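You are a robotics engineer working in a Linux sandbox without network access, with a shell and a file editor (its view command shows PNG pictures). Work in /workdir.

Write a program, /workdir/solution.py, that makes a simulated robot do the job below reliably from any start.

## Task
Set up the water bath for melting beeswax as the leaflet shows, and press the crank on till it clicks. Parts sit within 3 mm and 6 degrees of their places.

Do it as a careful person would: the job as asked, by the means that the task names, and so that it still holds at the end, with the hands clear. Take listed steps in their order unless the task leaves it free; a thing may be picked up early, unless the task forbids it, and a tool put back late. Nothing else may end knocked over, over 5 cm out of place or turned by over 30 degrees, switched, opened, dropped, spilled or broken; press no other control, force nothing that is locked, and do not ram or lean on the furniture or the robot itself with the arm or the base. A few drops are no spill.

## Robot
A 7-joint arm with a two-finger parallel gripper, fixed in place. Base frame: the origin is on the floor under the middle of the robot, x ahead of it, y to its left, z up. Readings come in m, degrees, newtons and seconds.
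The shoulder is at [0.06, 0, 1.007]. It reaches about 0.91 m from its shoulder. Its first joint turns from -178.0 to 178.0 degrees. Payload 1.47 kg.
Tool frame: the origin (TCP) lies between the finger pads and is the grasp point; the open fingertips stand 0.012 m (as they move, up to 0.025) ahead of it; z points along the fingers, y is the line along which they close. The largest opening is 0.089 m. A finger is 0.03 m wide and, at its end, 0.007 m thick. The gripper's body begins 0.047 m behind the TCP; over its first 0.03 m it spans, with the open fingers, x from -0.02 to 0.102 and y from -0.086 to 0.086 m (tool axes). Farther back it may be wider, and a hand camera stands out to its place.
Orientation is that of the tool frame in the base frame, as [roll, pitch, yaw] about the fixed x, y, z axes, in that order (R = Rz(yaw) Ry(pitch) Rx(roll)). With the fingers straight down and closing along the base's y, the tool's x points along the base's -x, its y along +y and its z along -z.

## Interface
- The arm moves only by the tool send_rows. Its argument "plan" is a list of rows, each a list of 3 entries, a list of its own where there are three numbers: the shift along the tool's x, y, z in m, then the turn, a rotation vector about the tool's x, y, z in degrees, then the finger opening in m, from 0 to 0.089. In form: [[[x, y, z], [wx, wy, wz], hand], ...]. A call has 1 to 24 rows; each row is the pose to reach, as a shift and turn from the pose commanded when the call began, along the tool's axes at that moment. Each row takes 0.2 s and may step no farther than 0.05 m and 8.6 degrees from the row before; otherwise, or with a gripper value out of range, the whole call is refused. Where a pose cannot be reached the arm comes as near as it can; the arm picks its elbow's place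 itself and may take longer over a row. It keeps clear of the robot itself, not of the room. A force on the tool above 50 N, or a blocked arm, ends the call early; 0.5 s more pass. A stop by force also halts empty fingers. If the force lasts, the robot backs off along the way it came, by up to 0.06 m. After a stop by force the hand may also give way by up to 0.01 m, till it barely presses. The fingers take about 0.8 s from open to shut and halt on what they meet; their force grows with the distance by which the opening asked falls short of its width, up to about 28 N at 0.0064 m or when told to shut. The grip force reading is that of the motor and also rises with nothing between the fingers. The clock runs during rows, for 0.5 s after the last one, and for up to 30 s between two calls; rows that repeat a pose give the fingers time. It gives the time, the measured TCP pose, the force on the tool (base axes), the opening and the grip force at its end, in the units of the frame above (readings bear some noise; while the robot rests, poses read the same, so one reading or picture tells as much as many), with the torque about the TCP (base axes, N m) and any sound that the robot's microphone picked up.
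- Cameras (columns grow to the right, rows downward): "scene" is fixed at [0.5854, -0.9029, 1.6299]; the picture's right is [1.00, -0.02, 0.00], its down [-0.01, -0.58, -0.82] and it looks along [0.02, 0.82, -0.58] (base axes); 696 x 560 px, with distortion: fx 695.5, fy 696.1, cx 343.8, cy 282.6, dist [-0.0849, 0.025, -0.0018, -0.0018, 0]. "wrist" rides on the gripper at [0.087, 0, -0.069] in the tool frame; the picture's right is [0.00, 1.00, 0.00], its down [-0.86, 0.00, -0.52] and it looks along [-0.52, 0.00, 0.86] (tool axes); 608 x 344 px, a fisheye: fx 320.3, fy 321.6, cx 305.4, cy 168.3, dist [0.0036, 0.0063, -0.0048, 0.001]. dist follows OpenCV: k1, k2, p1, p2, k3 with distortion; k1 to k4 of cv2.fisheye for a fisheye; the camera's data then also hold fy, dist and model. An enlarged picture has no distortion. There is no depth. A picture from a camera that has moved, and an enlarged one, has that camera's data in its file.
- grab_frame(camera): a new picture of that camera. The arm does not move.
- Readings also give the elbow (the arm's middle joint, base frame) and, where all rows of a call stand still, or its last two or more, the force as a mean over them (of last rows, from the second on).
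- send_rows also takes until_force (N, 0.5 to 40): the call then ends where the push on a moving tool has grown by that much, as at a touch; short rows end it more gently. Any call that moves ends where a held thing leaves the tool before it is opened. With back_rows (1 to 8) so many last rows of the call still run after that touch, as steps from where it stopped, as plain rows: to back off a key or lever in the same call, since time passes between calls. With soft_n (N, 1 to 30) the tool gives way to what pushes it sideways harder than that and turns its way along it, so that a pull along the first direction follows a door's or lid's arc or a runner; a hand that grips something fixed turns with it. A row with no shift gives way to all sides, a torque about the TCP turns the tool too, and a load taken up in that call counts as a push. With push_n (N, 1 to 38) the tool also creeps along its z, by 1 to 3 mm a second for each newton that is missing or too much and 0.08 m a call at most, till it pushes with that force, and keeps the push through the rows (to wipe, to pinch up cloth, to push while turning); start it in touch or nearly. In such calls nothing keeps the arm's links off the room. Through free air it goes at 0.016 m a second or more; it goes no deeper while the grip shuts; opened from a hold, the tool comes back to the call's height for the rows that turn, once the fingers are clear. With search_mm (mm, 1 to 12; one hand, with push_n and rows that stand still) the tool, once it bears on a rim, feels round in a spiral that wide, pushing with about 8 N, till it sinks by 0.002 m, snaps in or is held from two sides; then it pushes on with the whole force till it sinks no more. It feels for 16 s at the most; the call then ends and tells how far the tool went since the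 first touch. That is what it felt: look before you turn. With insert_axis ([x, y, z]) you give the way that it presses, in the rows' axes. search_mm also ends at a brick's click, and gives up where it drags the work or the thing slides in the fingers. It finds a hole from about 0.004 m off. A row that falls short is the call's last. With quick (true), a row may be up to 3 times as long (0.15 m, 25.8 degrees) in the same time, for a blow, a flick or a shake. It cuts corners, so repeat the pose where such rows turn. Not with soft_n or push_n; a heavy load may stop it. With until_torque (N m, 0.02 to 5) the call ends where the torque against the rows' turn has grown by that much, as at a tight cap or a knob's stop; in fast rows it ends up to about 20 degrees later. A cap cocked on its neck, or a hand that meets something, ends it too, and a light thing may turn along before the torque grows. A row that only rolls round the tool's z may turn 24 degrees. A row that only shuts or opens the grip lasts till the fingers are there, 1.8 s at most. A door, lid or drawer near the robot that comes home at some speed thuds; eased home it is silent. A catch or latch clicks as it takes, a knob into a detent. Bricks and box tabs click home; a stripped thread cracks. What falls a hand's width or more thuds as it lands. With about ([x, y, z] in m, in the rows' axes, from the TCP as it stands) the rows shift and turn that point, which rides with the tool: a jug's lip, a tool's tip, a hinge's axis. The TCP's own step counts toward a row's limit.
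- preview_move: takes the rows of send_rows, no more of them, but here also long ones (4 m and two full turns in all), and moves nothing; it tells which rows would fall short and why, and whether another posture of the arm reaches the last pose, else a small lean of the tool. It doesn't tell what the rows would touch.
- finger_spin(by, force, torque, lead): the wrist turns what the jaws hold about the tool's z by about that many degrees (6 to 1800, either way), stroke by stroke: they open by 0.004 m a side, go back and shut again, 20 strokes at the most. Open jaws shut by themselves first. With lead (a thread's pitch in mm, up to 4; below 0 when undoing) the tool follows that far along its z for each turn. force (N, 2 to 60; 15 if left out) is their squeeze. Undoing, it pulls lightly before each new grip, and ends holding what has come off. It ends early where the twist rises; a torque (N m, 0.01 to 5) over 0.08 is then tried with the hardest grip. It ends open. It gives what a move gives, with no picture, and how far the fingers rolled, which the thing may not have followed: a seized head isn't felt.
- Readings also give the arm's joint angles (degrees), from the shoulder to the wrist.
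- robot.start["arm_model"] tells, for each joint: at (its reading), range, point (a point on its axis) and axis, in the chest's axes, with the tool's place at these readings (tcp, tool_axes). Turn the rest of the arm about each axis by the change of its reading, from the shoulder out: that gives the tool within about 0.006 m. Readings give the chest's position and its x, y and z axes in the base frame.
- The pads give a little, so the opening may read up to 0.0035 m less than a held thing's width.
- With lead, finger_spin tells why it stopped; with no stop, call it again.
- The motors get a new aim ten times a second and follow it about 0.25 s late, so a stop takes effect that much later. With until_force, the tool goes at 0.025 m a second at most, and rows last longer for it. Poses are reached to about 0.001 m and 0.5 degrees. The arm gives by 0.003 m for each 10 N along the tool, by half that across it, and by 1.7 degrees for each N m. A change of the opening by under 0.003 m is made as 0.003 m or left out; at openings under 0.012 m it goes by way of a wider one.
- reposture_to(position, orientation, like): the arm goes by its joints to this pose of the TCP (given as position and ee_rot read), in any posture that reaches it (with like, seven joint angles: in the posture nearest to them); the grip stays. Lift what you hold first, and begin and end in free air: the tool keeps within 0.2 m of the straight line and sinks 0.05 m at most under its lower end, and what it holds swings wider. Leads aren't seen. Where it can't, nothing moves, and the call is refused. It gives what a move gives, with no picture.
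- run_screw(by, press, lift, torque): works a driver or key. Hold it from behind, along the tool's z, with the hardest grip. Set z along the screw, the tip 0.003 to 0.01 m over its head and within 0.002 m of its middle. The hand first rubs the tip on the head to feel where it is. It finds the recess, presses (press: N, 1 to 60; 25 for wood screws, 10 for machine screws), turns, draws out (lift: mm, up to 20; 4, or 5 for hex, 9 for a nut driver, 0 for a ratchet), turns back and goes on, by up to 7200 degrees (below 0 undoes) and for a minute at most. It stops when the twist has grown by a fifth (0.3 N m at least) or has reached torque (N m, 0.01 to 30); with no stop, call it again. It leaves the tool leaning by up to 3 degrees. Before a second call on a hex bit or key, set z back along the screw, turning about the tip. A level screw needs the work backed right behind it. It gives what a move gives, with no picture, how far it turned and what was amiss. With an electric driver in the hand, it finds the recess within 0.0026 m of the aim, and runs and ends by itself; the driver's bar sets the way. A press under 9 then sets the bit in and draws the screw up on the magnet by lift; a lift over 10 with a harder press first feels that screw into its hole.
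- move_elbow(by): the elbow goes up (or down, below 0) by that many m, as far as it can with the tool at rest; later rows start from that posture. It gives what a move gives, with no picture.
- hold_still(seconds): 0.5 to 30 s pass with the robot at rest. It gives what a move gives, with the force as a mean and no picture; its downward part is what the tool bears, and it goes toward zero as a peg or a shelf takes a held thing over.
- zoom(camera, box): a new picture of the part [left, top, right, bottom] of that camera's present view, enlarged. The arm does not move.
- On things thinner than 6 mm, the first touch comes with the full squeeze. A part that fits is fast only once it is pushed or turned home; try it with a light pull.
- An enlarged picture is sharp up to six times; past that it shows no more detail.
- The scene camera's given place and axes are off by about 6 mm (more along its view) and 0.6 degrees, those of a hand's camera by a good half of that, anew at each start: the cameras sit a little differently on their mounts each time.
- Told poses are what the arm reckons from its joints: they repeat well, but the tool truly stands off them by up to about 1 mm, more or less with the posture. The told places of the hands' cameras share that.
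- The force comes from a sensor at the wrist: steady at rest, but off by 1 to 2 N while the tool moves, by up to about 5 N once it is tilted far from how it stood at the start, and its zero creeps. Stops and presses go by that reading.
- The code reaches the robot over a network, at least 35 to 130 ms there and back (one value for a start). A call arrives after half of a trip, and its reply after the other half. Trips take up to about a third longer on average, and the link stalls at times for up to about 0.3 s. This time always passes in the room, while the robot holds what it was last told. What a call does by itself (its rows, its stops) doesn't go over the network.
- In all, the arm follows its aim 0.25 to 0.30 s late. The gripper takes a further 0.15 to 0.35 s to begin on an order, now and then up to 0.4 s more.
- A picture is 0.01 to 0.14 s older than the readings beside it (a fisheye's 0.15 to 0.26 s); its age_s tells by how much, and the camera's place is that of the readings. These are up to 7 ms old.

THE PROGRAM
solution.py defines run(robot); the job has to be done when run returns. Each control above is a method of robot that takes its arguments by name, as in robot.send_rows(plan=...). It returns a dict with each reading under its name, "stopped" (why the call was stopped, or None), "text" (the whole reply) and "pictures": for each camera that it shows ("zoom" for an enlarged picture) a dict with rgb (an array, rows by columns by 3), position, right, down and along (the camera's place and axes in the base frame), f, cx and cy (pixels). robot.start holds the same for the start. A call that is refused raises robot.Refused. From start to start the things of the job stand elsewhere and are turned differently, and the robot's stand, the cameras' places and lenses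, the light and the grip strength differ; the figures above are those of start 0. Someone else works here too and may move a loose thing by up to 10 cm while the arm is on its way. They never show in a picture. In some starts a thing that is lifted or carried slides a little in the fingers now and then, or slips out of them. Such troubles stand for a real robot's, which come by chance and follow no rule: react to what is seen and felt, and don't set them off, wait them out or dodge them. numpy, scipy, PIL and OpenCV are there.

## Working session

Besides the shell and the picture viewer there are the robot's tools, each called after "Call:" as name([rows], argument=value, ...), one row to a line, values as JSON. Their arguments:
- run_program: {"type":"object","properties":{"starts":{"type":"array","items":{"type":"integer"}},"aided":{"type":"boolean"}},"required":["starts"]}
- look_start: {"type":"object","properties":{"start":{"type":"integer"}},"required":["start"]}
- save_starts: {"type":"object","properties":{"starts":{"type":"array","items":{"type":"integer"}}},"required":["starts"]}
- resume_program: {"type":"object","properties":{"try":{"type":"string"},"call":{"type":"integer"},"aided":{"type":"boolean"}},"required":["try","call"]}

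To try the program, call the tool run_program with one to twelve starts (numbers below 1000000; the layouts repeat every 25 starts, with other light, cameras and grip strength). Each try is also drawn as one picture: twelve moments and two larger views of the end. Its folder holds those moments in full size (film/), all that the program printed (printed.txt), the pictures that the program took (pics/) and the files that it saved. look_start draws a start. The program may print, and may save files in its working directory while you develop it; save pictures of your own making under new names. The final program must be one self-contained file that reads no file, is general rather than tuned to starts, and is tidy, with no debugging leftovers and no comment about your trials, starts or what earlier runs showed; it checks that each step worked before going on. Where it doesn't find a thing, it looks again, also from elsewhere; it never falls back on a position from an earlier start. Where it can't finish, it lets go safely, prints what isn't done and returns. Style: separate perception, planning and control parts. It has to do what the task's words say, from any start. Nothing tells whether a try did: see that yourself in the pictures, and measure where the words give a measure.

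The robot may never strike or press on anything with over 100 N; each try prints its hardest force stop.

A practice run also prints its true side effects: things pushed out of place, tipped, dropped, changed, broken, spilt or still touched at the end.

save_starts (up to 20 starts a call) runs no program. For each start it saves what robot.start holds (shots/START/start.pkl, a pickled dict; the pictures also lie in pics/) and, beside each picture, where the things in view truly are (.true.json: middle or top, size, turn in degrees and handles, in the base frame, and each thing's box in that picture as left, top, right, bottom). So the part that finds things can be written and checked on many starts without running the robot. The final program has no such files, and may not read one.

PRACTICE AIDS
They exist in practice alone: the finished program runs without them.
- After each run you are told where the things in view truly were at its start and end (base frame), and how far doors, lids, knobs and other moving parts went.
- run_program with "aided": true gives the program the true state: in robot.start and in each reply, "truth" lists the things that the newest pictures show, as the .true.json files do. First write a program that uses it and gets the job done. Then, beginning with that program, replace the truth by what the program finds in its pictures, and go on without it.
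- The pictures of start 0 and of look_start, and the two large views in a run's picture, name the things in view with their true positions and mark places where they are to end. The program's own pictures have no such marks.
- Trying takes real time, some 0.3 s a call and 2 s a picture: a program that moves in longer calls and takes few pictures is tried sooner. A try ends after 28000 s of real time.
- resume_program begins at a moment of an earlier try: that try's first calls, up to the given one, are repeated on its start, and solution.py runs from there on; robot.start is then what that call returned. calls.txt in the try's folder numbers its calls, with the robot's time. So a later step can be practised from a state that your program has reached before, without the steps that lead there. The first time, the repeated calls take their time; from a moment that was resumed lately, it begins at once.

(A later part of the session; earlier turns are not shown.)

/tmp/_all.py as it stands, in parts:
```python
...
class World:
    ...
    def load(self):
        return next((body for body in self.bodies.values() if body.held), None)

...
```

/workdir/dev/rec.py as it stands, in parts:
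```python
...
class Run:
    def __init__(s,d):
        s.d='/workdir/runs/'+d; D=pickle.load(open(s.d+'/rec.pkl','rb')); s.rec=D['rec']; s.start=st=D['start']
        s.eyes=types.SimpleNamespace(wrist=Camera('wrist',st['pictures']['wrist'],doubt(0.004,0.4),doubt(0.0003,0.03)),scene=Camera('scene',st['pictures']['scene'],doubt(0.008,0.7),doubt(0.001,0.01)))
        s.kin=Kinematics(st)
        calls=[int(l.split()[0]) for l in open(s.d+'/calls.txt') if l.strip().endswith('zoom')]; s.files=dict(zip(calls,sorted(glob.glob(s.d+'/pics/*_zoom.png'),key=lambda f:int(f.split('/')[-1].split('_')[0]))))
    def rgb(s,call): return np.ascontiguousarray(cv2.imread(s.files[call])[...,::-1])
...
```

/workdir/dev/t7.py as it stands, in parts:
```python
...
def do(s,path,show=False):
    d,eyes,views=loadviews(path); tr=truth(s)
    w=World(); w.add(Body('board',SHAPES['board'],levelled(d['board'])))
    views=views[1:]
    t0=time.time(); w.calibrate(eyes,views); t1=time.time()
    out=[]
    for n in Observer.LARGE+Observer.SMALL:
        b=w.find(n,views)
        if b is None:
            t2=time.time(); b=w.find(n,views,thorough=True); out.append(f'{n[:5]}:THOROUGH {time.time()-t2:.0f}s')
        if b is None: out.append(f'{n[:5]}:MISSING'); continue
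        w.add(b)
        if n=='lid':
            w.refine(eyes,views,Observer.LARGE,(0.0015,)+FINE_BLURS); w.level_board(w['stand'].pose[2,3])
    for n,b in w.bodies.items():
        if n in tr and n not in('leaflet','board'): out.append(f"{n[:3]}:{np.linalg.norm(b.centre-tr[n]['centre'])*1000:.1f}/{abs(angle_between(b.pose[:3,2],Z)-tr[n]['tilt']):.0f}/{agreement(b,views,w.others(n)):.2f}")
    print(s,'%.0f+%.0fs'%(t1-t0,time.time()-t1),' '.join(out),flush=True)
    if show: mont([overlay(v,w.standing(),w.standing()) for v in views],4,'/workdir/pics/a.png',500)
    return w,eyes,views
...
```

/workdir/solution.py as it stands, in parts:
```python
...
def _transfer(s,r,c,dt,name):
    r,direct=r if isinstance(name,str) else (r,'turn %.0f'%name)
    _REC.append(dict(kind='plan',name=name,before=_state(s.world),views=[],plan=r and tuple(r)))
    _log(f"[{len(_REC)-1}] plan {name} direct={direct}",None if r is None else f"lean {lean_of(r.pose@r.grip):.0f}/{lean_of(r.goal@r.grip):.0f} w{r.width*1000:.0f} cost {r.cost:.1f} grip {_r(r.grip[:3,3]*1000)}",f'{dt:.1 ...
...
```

```bash
cd /workdir && sed -i 's/plan=r and tuple(r))/plan=r and (r.pose,tuple(r.hold),*r[2:]))/' dev/logger.py && cat > dev/lg <<'P'
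#!/bin/bash
# short log: dev/lg 012_start1 [from-regex]
grep -v '^   \|^  #' /workdir/runs/$1/log.txt | sed -n "/${2:-.}/,\$p" | sed 's/ slip \[\[.*//; s/ [0-9.]*s$//; s/, /,/g' | cut -c1-${3:-150}
P
chmod +x dev/lg; dev/lg 012_start1 'install crank done' | head -24; echo; dev/lg 012_start5 'install crank done' | head -12; echo; dev/lg 012_start2 'install pan done' | head -30; for s in 0 3 6; do grep -h '^inspect\|^real\|!!' runs/012_start$s/log.txt | cut -c1-250; done
```

```text
== install crank done at call 287; misfit [1.0,1.7]
== press_crank crank done at call 287; misfit [1.0,1.7]
== swing_crank_aside crank done at call 287; misfit [1.0,1.7]
[78] plan thermometer direct=True lean 34/30 w35 cost 1.6 grip [9.4,-0.0,77.3]
!! Trouble there is no free way for the hand
[79] track thermometer True d[0.3,-0.6,0.6] r[-0.3,0.5,-0.0] agree [0.84,0.81] vs truth [0.9,-2.2,0.7] tilt 63.7/64
[80] plan thermometer direct=True lean 34/30 w35 cost 1.6 grip [9.4,-0.0,77.3]
!! Trouble there is no free way for the hand
[81] track thermometer True d[-0.0,0.0,0.0] r[0.0,0.0,0.0] agree [0.83,0.81] vs truth [0.9,-2.2,0.7] tilt 63.7/64
[82] plan thermometer direct=True lean 34/30 w35 cost 1.6 grip [9.4,-0.0,77.3]
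!! Trouble there is no free way for the hand
[83] track thermometer True d[0.0,-0.0,0.0] r[-0.0,-0.0,-0.0] agree [0.84,0.81] vs truth [0.9,-2.2,0.8] tilt 63.8/64
[84] plan thermometer direct=True lean 34/30 w35 cost 1.6 grip [9.4,-0.0,77.3]
!! Trouble there is no free way for the hand
[85] track thermometer True d[-0.0,0.0,-0.0] r[-0.0,0.0,0.0] agree [0.84,0.81] vs truth [0.9,-2.2,0.7] tilt 63.7/64
[86] plan thermometer direct=True lean 34/30 w35 cost 1.6 grip [9.4,-0.0,77.3]
!! Trouble there is no free way for the hand
[87] track thermometer True d[-0.0,-0.0,0.0] r[-0.0,0.0,0.0] agree [0.83,0.81] vs truth [0.9,-2.2,0.8] tilt 63.7/64
[88] plan thermometer direct=True lean 34/30 w35 cost 1.6 grip [9.4,-0.0,77.3]
!! Trouble there is no free way for the hand
[89] track thermometer True d[0.0,0.0,-0.0] r[-0.0,-0.0,-0.0] agree [0.84,0.8] vs truth [0.9,-2.2,0.7] tilt 63.7/64
[90] plan thermometer direct=True lean 34/30 w35 cost 1.6 grip [9.4,-0.0,77.3]
!! Trouble there is no free way for the hand
[91] track thermometer True d[0.0,-0.0,-0.0] r[-0.0,-0.0,-0.0] agree [0.83,0.8] vs truth [0.9,-2.2,0.7] tilt 63.7/64

== install crank done at call 331; misfit [0.7,0.2]
== press_crank crank done at call 331; misfit [0.7,0.2]
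== swing_crank_aside crank done at call 331; misfit [0.7,0.2]
[81] plan thermometer direct=True lean 19/60 w35 cost 2.5 grip [16.3,-0.0,70.4]
!! Trouble there is no free way for the hand
[82] track thermometer True d[-0.4,0.8,0.2] r[0.0,0.5,-0.7] agree [0.85,0.72] vs truth [0.6,0.2,-0.3] tilt 73.5/74
[83] plan thermometer direct=True lean 19/60 w35 cost 2.5 grip [18.8,-0.0,66.1]
!! Trouble there is no free way for the hand
[84] track thermometer True d[0.1,-0.0,-0.2] r[0.1,-0.2,0.1] agree [0.85,0.71] vs truth [0.7,0.2,-0.4] tilt 73.3/74
[85] plan thermometer direct=True lean 19/60 w35 cost 2.5 grip [18.8,-0.0,66.1]
!! Trouble there is no free way for the hand
[86] track thermometer True d[-0.0,0.1,-0.0] r[0.0,-0.0,-0.0] agree [0.85,0.71] vs truth [0.7,0.3,-0.4] tilt 73.3/74

== install pan done at call 109; misfit [0.7,0.3]
[28] plan cover direct=True lean 45/45 w28 cost 3.2 grip [-57.0,-6.6,42.2]
[29] track cover True d[0.1,-0.2,-0.2] r[-0.1,0.0,-0.0] agree [0.85,0.83] vs truth [0.6,0.6,0.8] tilt 0.1/0
[30] track cover(held) True d[-0.2,-0.1,0.1] r[-0.1,-0.1,-0.2] agree [0.81,0.85] vs truth [0.7,0.1,0.3] tilt 0.1/0
[31] track cover(held) True d[0.4,-0.2,-0.3] r[0.1,0.2,0.1] agree [0.85,0.06] vs truth [0.4,0.0,1.0] tilt 0.2/0
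[32] track pan False d[0.0,0.0,0.0] r[0.0,0.0,0.0] agree [0.48,0.09] vs truth [0.0,1.1,0.2] tilt 0.3/0
[33] track pan False d[0.0,0.0,0.0] r[0.0,0.0,0.0] agree [0.47,0.12] vs truth [0.0,1.1,0.2] tilt 0.3/0
[34] find stand 2 None
!! Trouble the stand isn't to be seen
[35] track cover(held) True d[0.1,-0.1,-0.0] r[0.0,0.1,0.0] agree [0.85,0.07] vs truth [0.4,0.0,1.2] tilt 0.2/0
[36] track cover(held) True d[-0.4,0.1,0.3] r[-0.1,-0.3,-0.1] agree [0.82,0.83] vs truth [0.4,0.2,0.2] tilt 0.6/0
lowered to -0.4
[37] track cover True d[0.3,0.4,-0.0] r[0.1,0.0,0.4] agree [0.85,0.84] vs truth [0.2,0.5,0.8] tilt 0.1/0
[38] plan cover direct=True lean 45/45 w28 cost 3.2 grip [-57.0,-6.6,42.2]
[39] track cover True d[-0.1,-0.1,0.0] r[-0.0,0.0,-0.0] agree [0.87,0.88] vs truth [0.1,0.3,0.8] tilt 0.1/0
[40] track cover(held) True d[-0.2,-1.0,0.2] r[0.0,-0.1,-0.2] agree [0.82,0.84] vs truth [0.4,0.3,0.4] tilt 0.1/0
[41] track cover(held) True d[0.1,-0.1,-0.2] r[0.0,0.0,0.1] agree [0.84,0.29] vs truth [0.3,0.5,0.8] tilt 0.1/0
[42] track pan False d[0.0,0.0,0.0] r[0.0,0.0,0.0] agree [0.52,0.02] vs truth [0.0,1.1,0.2] tilt 0.3/0
[43] track pan False d[0.0,0.0,0.0] r[0.0,0.0,0.0] agree [0.52,0.02] vs truth [0.0,1.1,0.2] tilt 0.3/0
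[44] find stand 2 None
!! Trouble the stand isn't to be seen
[45] track cover(held) True d[0.0,-0.0,-0.0] r[0.0,0.0,-0.0] agree [0.83,0.29] vs truth [0.4,0.5,1.0] tilt 0.1/0
[46] track cover(held) True d[-0.2,0.0,0.2] r[-0.0,-0.0,-0.1] agree [0.83,0.83] vs truth [0.7,-0.2,0.2] tilt 0.2/0
lowered to -0.4
[47] track cover True d[0.0,0.2,-0.2] r[0.1,0.1,-0.0] agree [0.85,0.86] vs truth [1.0,0.6,0.7] tilt 0.2/0
[48] plan cover direct=True lean 45/45 w28 cost 3.2 grip [-57.0,-6.6,42.2]
[49] track cover True d[-0.1,0.2,0.1] r[0.0,0.0,0.0] agree [0.86,0.86] vs truth [0.8,0.8,0.8] tilt 0.2/0
[50] track cover(held) True d[-0.3,-0.6,0.1] r[-0.1,-0.1,-0.1] agree [0.82,0.85] vs truth [0.6,-0.2,0.3] tilt 0.2/0
[51] track cover(held) True d[0.3,-0.2,-0.3] r[0.1,0.1,0.1] agree [0.85,0.31] vs truth [-0.1,0.8,0.3] tilt 0.3/0
[52] track pan False d[0.0,0.0,0.0] r[0.0,0.0,0.0] agree [0.53,0.02] vs truth [0.0,1.1,0.2] tilt 0.3/0
inspect ['cover'] {'tealight': [0.6, 0.5], 'pan': [1.8, 0.5], 'cover': [2.8, 0.1], 'beaker': [0.7, 0.1], 'paddle': [1.6, 0.5], 'lid': [2.4, 0.1], 'crank': [1.2, 0.3], 'thermometer': [2.5, 1.6]}
real 788 cpu 63 calls 316
!! Trouble the arm stopped on its way (stopped in row 6: the held thing left the tool; the commanded pose is now the measured one)
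inspect [] {'tealight': [1.3, 0.7], 'pan': [1.6, 0.7], 'cover': [0.7, 0.2], 'beaker': [0.7, 0.1], 'paddle': [0.7, 3.2], 'lid': [1.4, 0.3], 'crank': [1.8, 0.2], 'thermometer': [1.7, 0.3]}
real 1002 cpu 134 calls 378
inspect [] {'tealight': [0.8, 0.3], 'pan': [0.4, 0.7], 'cover': [0.6, 0.5], 'beaker': [1.4, 0.2], 'paddle': [1.4, 0.8], 'lid': [1.7, 0.3], 'crank': [0.8, 0.4], 'thermometer': [2.2, 0.5]}
real 975 cpu 131 calls 342
```

View /workdir/runs/012_start3/film.png

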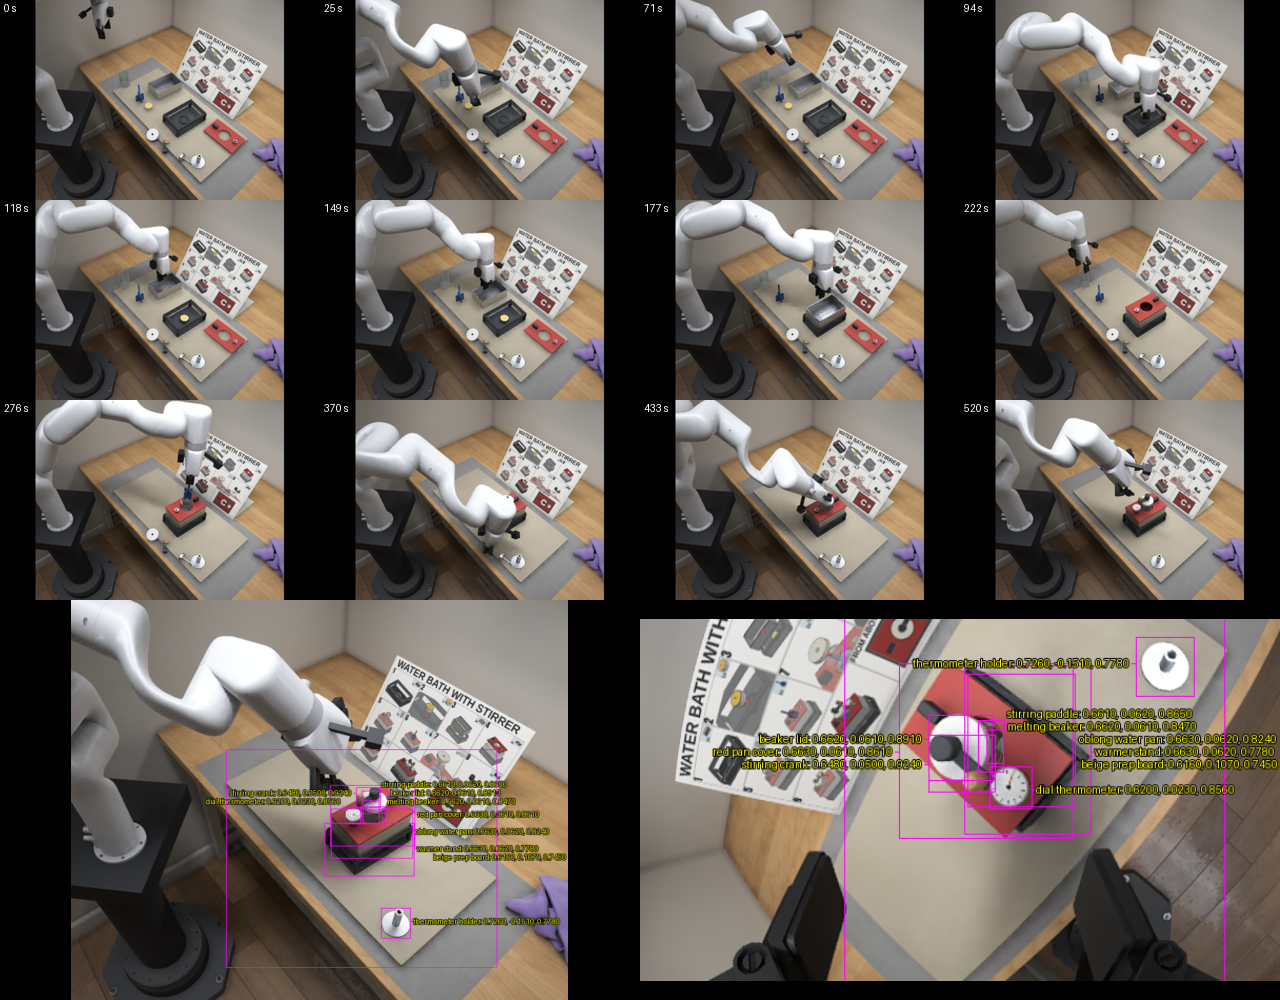

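```bash
cd /workdir && for s in 0 1 5; do grep -h '^== install\|lowered' runs/012_start$s/log.txt | tr '\n' ' ' | sed 's/== install//g; s/done at call [0-9]*;//g; s/lowered to/L/g; s/misfit//g'; echo; done; dev/lg 012_start1 'plan pan' 250 | grep -v 'held\|plan' | sed 's/agree.*vs truth/T/; s/ r\[[^]]*\]//g' | head -44;  grep -B8 -A5 snap runs/012_start1/log.txt | sed 's/ q \[[^]]*\]//' | cut -c1-130
```

```text
L 0.4  tealight   [0.5, 0.5] L -0.5  pan   [1.2, 0.6] L 2.2  cover   [2.1, 0.1] L 0.1  beaker   [0.4, 0.1] L -0.5  paddle   [1.5, 0.2] L 0.4  lid   [0.7, 0.6] L 2.2  crank   [1.2, 0.3] L 2.2  thermometer   [1.9, 0.4] 
L 1.3  tealight   [0.8, 0.4] L -1.5  pan   [1.6, 0.4] L 1.5  cover   [1.0, 0.2] L 0.1  beaker   [0.8, 0.2] L -0.6  paddle   [0.9, 0.7] L 0.9  lid   [1.0, 1.3] L 1.4  crank   [1.0, 1.7] 
L -0.3  tealight   [0.7, 0.3] L 0.1  pan   [0.9, 0.3] L 1.2  cover   [1.6, 0.5] L 4.6 L -1.0  beaker   [1.2, 0.2] L -0.5  paddle   [1.0, 0.2] L 0.9  lid   [0.8, 0.1] L 2.0  crank   [0.7, 0.2] 
[19] track pan True d[-0.5,1.1,-0.0] T [0.1,-0.3,-0.1] tilt 0.2/0
[22] track stand True d[-0.2,-0.0,-0.5] T [0.2,-0.8,-0.1] tilt 0.2/0
[23] match pan d[-0.1,0.3,-0.1] [0.8,0.72] stand d[-0.4,-0.2,0.1] [0.67,0.71]
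[25] track stand True d[0.6,-0.0,0.2] T [0.4,-1.0,0.2] tilt 0.2/0
[26] match pan d[-0.1,0.2,-0.0] [0.77,0.73] stand d[-0.4,-0.1,0.2] [0.65,0.72]
lowered to -1.5
[27] track pan True d[0.1,-0.7,0.3] T [0.1,-0.5,-1.1] tilt 0.4/0
== install pan done at call 99; misfit [1.6,0.4]
[30] track cover True d[0.0,0.4,-0.3] T [0.2,-0.9,0.1] tilt 0.0/0
[32] find cover 4 ([841.8,53.5,767.0],0.9,0.76)
[34] track cover True d[0.2,0.8,-0.1] T [0.0,-0.7,0.3] tilt 0.1/0
[37] track pan True d[0.1,0.4,0.2] T [0.1,-0.1,-0.9] tilt 0.2/0
[38] match cover d[0.4,0.2,-0.3] [0.72,0.61] pan d[0.2,0.6,0.2] [0.37,0.63]
[40] track pan True d[0.3,-1.3,0.3] T [0.6,-0.8,-0.5] tilt 0.2/0
[41] match cover d[0.3,0.1,-0.3] [0.74,0.57] pan d[0.0,0.5,0.2] [0.6,0.66]
lowered to 1.5
[42] track cover True d[-0.4,-0.0,-0.6] T [0.4,-0.7,0.8] tilt 0.2/0
== install cover done at call 161; misfit [1.0,0.2]
[45] track beaker True d[0.0,0.4,0.3] T [0.5,-1.1,0.2] tilt 0.1/0
[48] track cover True d[0.2,-0.5,0.4] T [0.6,-1.1,1.2] tilt 0.3/0
[49] match beaker d[0.1,-0.1,0.1] [0.74,0.67] cover d[0.2,0.1,-0.0] [0.75,0.71]
lowered to 0.1
[50] track beaker True d[-0.4,-0.5,-0.5] T [0.7,-0.8,-0.2] tilt 0.2/0
== install beaker done at call 193; misfit [0.8,0.2]
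[53] track paddle True d[-0.1,0.4,-0.0] T [0.4,-0.9,0.4] tilt 0.0/0
[56] track cover True d[-0.2,-0.4,0.1] T [0.7,-0.4,1.3] tilt 0.3/0
[57] match paddle d[-0.7,0.0,-0.4] [0.84,0.88] cover d[-0.5,-0.0,0.3] [0.84,0.75] beaker d[-0.1,0.4,-0.1] [0.66,0.71]
lowered to -0.6
[58] track paddle True d[-0.1,-0.2,-0.2] T [0.3,-0.4,-0.2] tilt 0.3/0
== install paddle done at call 222; misfit [0.9,0.7]
[61] track lid True d[0.2,-0.2,-0.2] T [0.2,-1.2,0.3] tilt 0.1/0
[64] track cover True d[0.5,0.4,-0.6] T [0.6,-0.1,0.9] tilt 0.3/0
[65] match lid d[-0.2,-0.2,0.1] [0.87,0.67] cover d[-0.3,0.0,0.1] [0.73,0.74] beaker d[0.0,0.1,0.1] [0.62,0.72] paddle d[-0.5,-0.3,0.6] [0.76,0.88]
lowered to 0.9
[66] track lid True d[-0.5,-0.5,-0.1] T [0.4,-0.8,0.3] tilt 1.3/0
== install lid done at call 251; misfit [1.0,1.3]
[69] track crank True d[-0.3,-0.2,0.5] T [-0.4,-0.4,0.3] tilt 90.2/90
[72] track cover True d[0.6,-0.5,0.1] T [0.9,-0.5,1.1] tilt 0.3/0
[73] match crank d[0.1,0.2,-0.2] [0.83,0.81] cover d[-0.3,-0.0,0.1] [0.82,0.79] paddle d[0.3,0.3,0.3] [0.65,0.73]
lowered to 1.4
[74] track crank True d[-0.3,-1.8,2.1] T [1.4,-1.4,-0.2] tilt 0.8/1
== install crank done at call 287; misfit [1.0,1.7]
== press_crank crank done at call 287; misfit [1.0,1.7]
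== swing_crank_aside crank done at call 287; misfit [1.0,1.7]
  #277 send t360 n5 {'until_force': np.float64(40.0)} [723.3, 236.9, 927.4] F [-1.5, -0.2, 4.0] w 58.3 
      lag [0.4, 0.2, 3.9] 0.15
  #278 send t361 n5 {'until_force': np.float64(35.3)} [723.4, 236.6, 927.2] F [-1.6, 0.2, 8.7] w 58.3 
      lag [0.9, 0.1, 7.7] 0.41
  #279 send t363 n5 {'until_force': np.float64(30.6)} [723.6, 236.8, 926.7] F [-1.5, 0.0, 13.0] w 58.3 
      lag [1.6, 0.2, 11.2] 0.74
  #280 send t364 n5 {'until_force': np.float64(26.3)} [723.7, 237.3, 926.0] F [-0.8, 0.5, 15.9] w 58.3 
      lag [2.4, 0.8, 14.5] 1.11
  #281 send t366 n5 {'until_force': np.float64(23.400000000000002)} [723.4, 237.2, 924.0] F [-0.8, 1.6, 18.6] w 58.7 heard: snap
      lag [2.9, 1.3, 16.5] 1.46
  #282 send t368 n5  [722.8, 236.9, 924.9] F [0.4, 0.3, 0.8] w 58.7 
      lag [-0.1, 0.2, 0.9] 0.32
  #283 send t369 n2  [723.5, 236.1, 923.8] F [-0.6, 0.1, -1.8] w 66.4 
      lag [0.6, -0.6, -0.2] 0.22
```

```bash
cd /workdir && grep -n -B3 '^\[31\]' runs/012_start2/log.txt | cut -c1-160; python3 - <<'P'
import glob,re,cv2,numpy as np
d='/workdir/runs/012_start2'
calls=[int(l.split()[0]) for l in open(d+'/calls.txt') if l.strip().endswith('zoom')]
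files=dict(zip(calls,sorted(glob.glob(d+'/pics/*_zoom.png'),key=lambda f:int(f.split('/')[-1].split('_')[0]))))
L=open(d+'/log.txt').read(); n=int(re.findall(r'#(\d+)',L[:L.index('[31] track')])[-1])
cs=[c for c in calls if c>n][:2]; ims=[cv2.imread(files[c]) for c in cs]
ims=[cv2.resize(i,None,fx=450/i.shape[0],fy=450/i.shape[0]) for i in ims]; cv2.imwrite('/workdir/pics/a.png',np.hstack(ims))
P
```

```text
145-      lag [0.3, 0.6, 0.4] 0.36
146-  #128 move t186 n0 {'by': 0.3} [725.8, -351.2, 919.8] F [0.5, -0.2, -1.7] w 28.1 q [-6, 63, -25, 42, -23, 69, 87] out of reach, approached as far as the ar
147-      rest [0.1, 0.3, -0.1] 0.29 F [0.6, -0.1, -1.8]
148:[31] track cover(held) True d[0.4, -0.2, -0.3] r[0.1, 0.2, 0.1] agree [0.85, 0.06] vs truth [0.4, 0.0, 1.0] tilt 0.2/0 0.3s
```

View /workdir/pics/a.png

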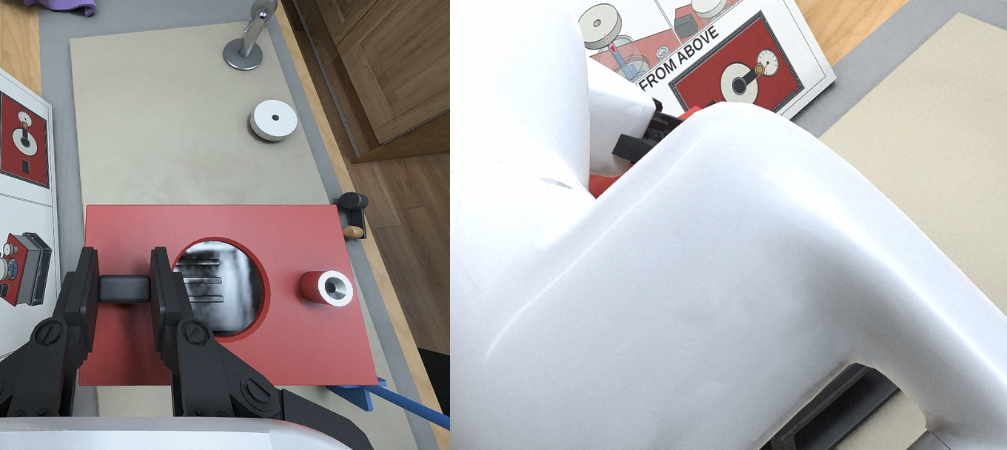

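```bash
cd /workdir && cat dev/t9.py; ls dev/cache | head -3; python3 - <<'P'
import pickle,numpy as np
st=pickle.load(open('/workdir/shots/0/start.pkl','rb')); m=st['arm_model']
print(np.round(m['point'],3).tolist(), np.round(m['axis'],2).tolist())
P
grep '^  #' runs/012_start1/log.txt | sed -n '/#28[3-9]/,$p' | head -7 | cut -c1-140;  grep '^  #' runs/012_start5/log.txt | sed -n '/#32[6-9]/,$p' | head -6 | cut -c1-140; grep -h ' move ' runs/012_start*/log.txt | sed 's/.*q \[/[/' | cut -c1-150 | awk 'NR%9==0' | head -12
```

```text
import sys
ARGS=sys.argv[1:]
exec(open('/workdir/dev/lib.py').read())
def world_of(s):
    w=World()
    for n,p in pickle.load(open(f'/tmp/world{s}.pkl','rb')).items(): w.add(Body(n,SHAPES[n],p))
    w.level_board(0.75)
    for b in w.standing(): w.set_down(b)
    return w,Kinematics(pickle.load(open(f'/workdir/shots/{s}/start.pkl','rb')))
def desc(p): return f"{lean_of(p.pose@p.grip):.0f}/{lean_of(p.goal@p.grip):.0f},w{p.width*1000:.0f},c{p.cost:.1f}"
for s in map(int,ARGS):
    w,kin=world_of(s); P=Planner(kin,w); out=[]
    for n,seat in SEATS.items():
        if n not in w.bodies: continue
        t0=time.time(); b=w[n]; tag=''; T=P.seat_target(n)
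        if n=='thermometer' and pose_gap(w['crank'].pose,w.seat('crank'))[1]<45: w['crank'].pose=spun(w['crank'].pose,90)
        plan=P.transfer(b,T)
        if plan is None or plan.cost>6:
            p2=P.stopover(b,T,plan.cost+1.5 if plan else np.inf)
            if p2 is None and plan is None: out.append(f'{n[:5]}:FAIL,{time.time()-t0:.0f}s'); b.pose=w.goals(n)[0]; w.installed.append(n); continue
            if p2: tag=f'[{plan and desc(plan)}]park({desc(p2)})'; b.pose=p2.goal; plan=P.transfer(b,T)
        t1=time.time()
        w.add(b.moved(inverse(plan.grip),True))
        r=P.router.route(shifted(plan.pose@plan.grip,plan.rise*Z),shifted(plan.goal@plan.grip,(seat.depth*MM+LIFT)*Z),probe_for(plan.width,w[n]))
        w.add(b.moved(plan.goal)); w.installed.append(n)
        if n in('cover','crank','thermometer') or plan.cost>3 or r is None or t1-t0>4: out.append(f"{n[:5]}:{tag}{desc(plan)}{'' if r is not None else ' NOROUTE'},{t1-t0:.0f}s")
    print(s,' '.join(out),flush=True)
world0.pkl
world1.pkl
world10.pkl
[[0.06, 0.0, 0.0], [0.06, 0.0, 0.0], [0.046, 0.219, 0.195], [0.089, 0.199, 0.219], [0.369, 0.027, 0.34], [0.369, 0.027, 0.34], [0.428, -0.022, 0.243]] [[0.0, 0.0, 1.0], [1.0, 0.06, 0.0], [-0.05, 0.75, 0.66], [0.59, 0.56, -0.58], [0.76, -0.63, 0.17], [0.64, 0.77, -0.0], [-0.0, -0.0, -1.0]]
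  #283 send t369 n2  [723.5, 236.1, 923.8] F [-0.6, 0.1, -1.8] w 66.4 q [48, 49, -17, 77, -70, 67, 121] 
  #284 send t371 n8  [688.9, 270.3, 937.6] F [-0.8, 0.0, -1.7] w 66.4 q [52, 46, -16, 79, -68, 72, 121] 
  #291 move t374 n0 {'by': 0.3} [689.1, 270.2, 937.5] F [-0.7, 0.0, -1.7] w 66.4 q [52, 46, -16, 79, -68, 72, 121] out of reach, approached 
  #292 send t377 n9  [582.0, 223.9, 1053.4] F [-0.6, -0.1, -1.6] w 46.4 q [61, 16, -16, 106, -72, 80, 120] 
  #299 move t380 n0 {'by': 0.3} [582.2, 223.8, 1053.4] F [-0.8, 0.1, -1.7] w 46.4 q [61, 16, -16, 106, -72, 80, 120] out of reach, approache
  #306 move t383 n0 {'by': 0.3} [582.2, 223.8, 1053.4] F [-0.8, -0.1, -1.7] w 46.4 q [61, 16, -16, 106, -72, 80, 120] out of reach, approach
  #313 move t386 n0 {'by': 0.3} [582.2, 223.8, 1053.4] F [-0.6, 0.0, -1.7] w 46.4 q [61, 16, -16, 106, -72, 80, 120] out of reach, approache
  #326 send t426 n2  [482.0, -309.2, 925.9] F [1.2, -0.4, 1.3] w 58.2 q [-53, 16, -7, 126, 87, 75, -142] 
  #327 send t428 n2  [482.6, -309.4, 924.9] F [0.5, -0.2, -1.1] w 66.6 q [-53, 16, -7, 126, 87, 75, -141] 
  #328 send t430 n8  [437.3, -326.9, 938.1] F [0.6, 0.2, -1.3] w 66.6 q [-57, 14, -11, 127, 82, 80, -141] 
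  #335 send t436 n9  [348.4, -250.3, 1054.6] F [0.6, -0.2, -1.0] w 47.4 q [-60, -18, -16, 143, 69, 84, -126] 
  #342 move t440 n0 {'by': 0.3} [348.6, -250.4, 1054.6] F [0.7, -0.3, -1.0] w 47.4 q [-60, -18, -16, 143, 69, 84, -126] out of reach, approa
  #349 move t445 n0 {'by': 0.3} [348.6, -250.4, 1054.6] F [0.7, -0.4, -1.0] w 47.4 q [-60, -18, -16, 143, 69, 84, -126] out of reach, approa
[52, -13, -17, 138, 15, 25, -5] out of reach, approached as far as the arm can: row 1
[14, 53, -10, 62, -5, 57, 61] out of reach, approached as far as the arm can: row 1
[-17, 47, 16, 57, 19, 52, -46] out of reach, approached as far as the arm can: row 1
[30, 41, -21, 74, 15, 65, 52] out of reach, approached as far as the arm can: row 1
[13, 4, 31, 135, -2, 34, -2] out of reach, approached as far as the arm can: row 1
[61, 16, -16, 106, -72, 80, 120] out of reach, approached as far as the arm can: row 1
[-74, 18, 35, 102, 18, 41, -86] out of reach, approached as far as the arm can: row 1
[-16, 34, -19, 79, 11, 66, 15] out of reach, approached as far as the arm can: row 1
[-55, 60, 15, 64, 40, 32, -82] out of reach, approached as far as the arm can: row 1
[-58, 60, 20, 65, 34, 30, -79] out of reach, approached as far as the arm can: row 1
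[-63, 62, 28, 66, 23, 28, -73] out of reach, approached as far as the arm can: row 1
[-10, 61, -14, 42, -33, 70, 90] out of reach, approached as far as the arm can: row 1
```

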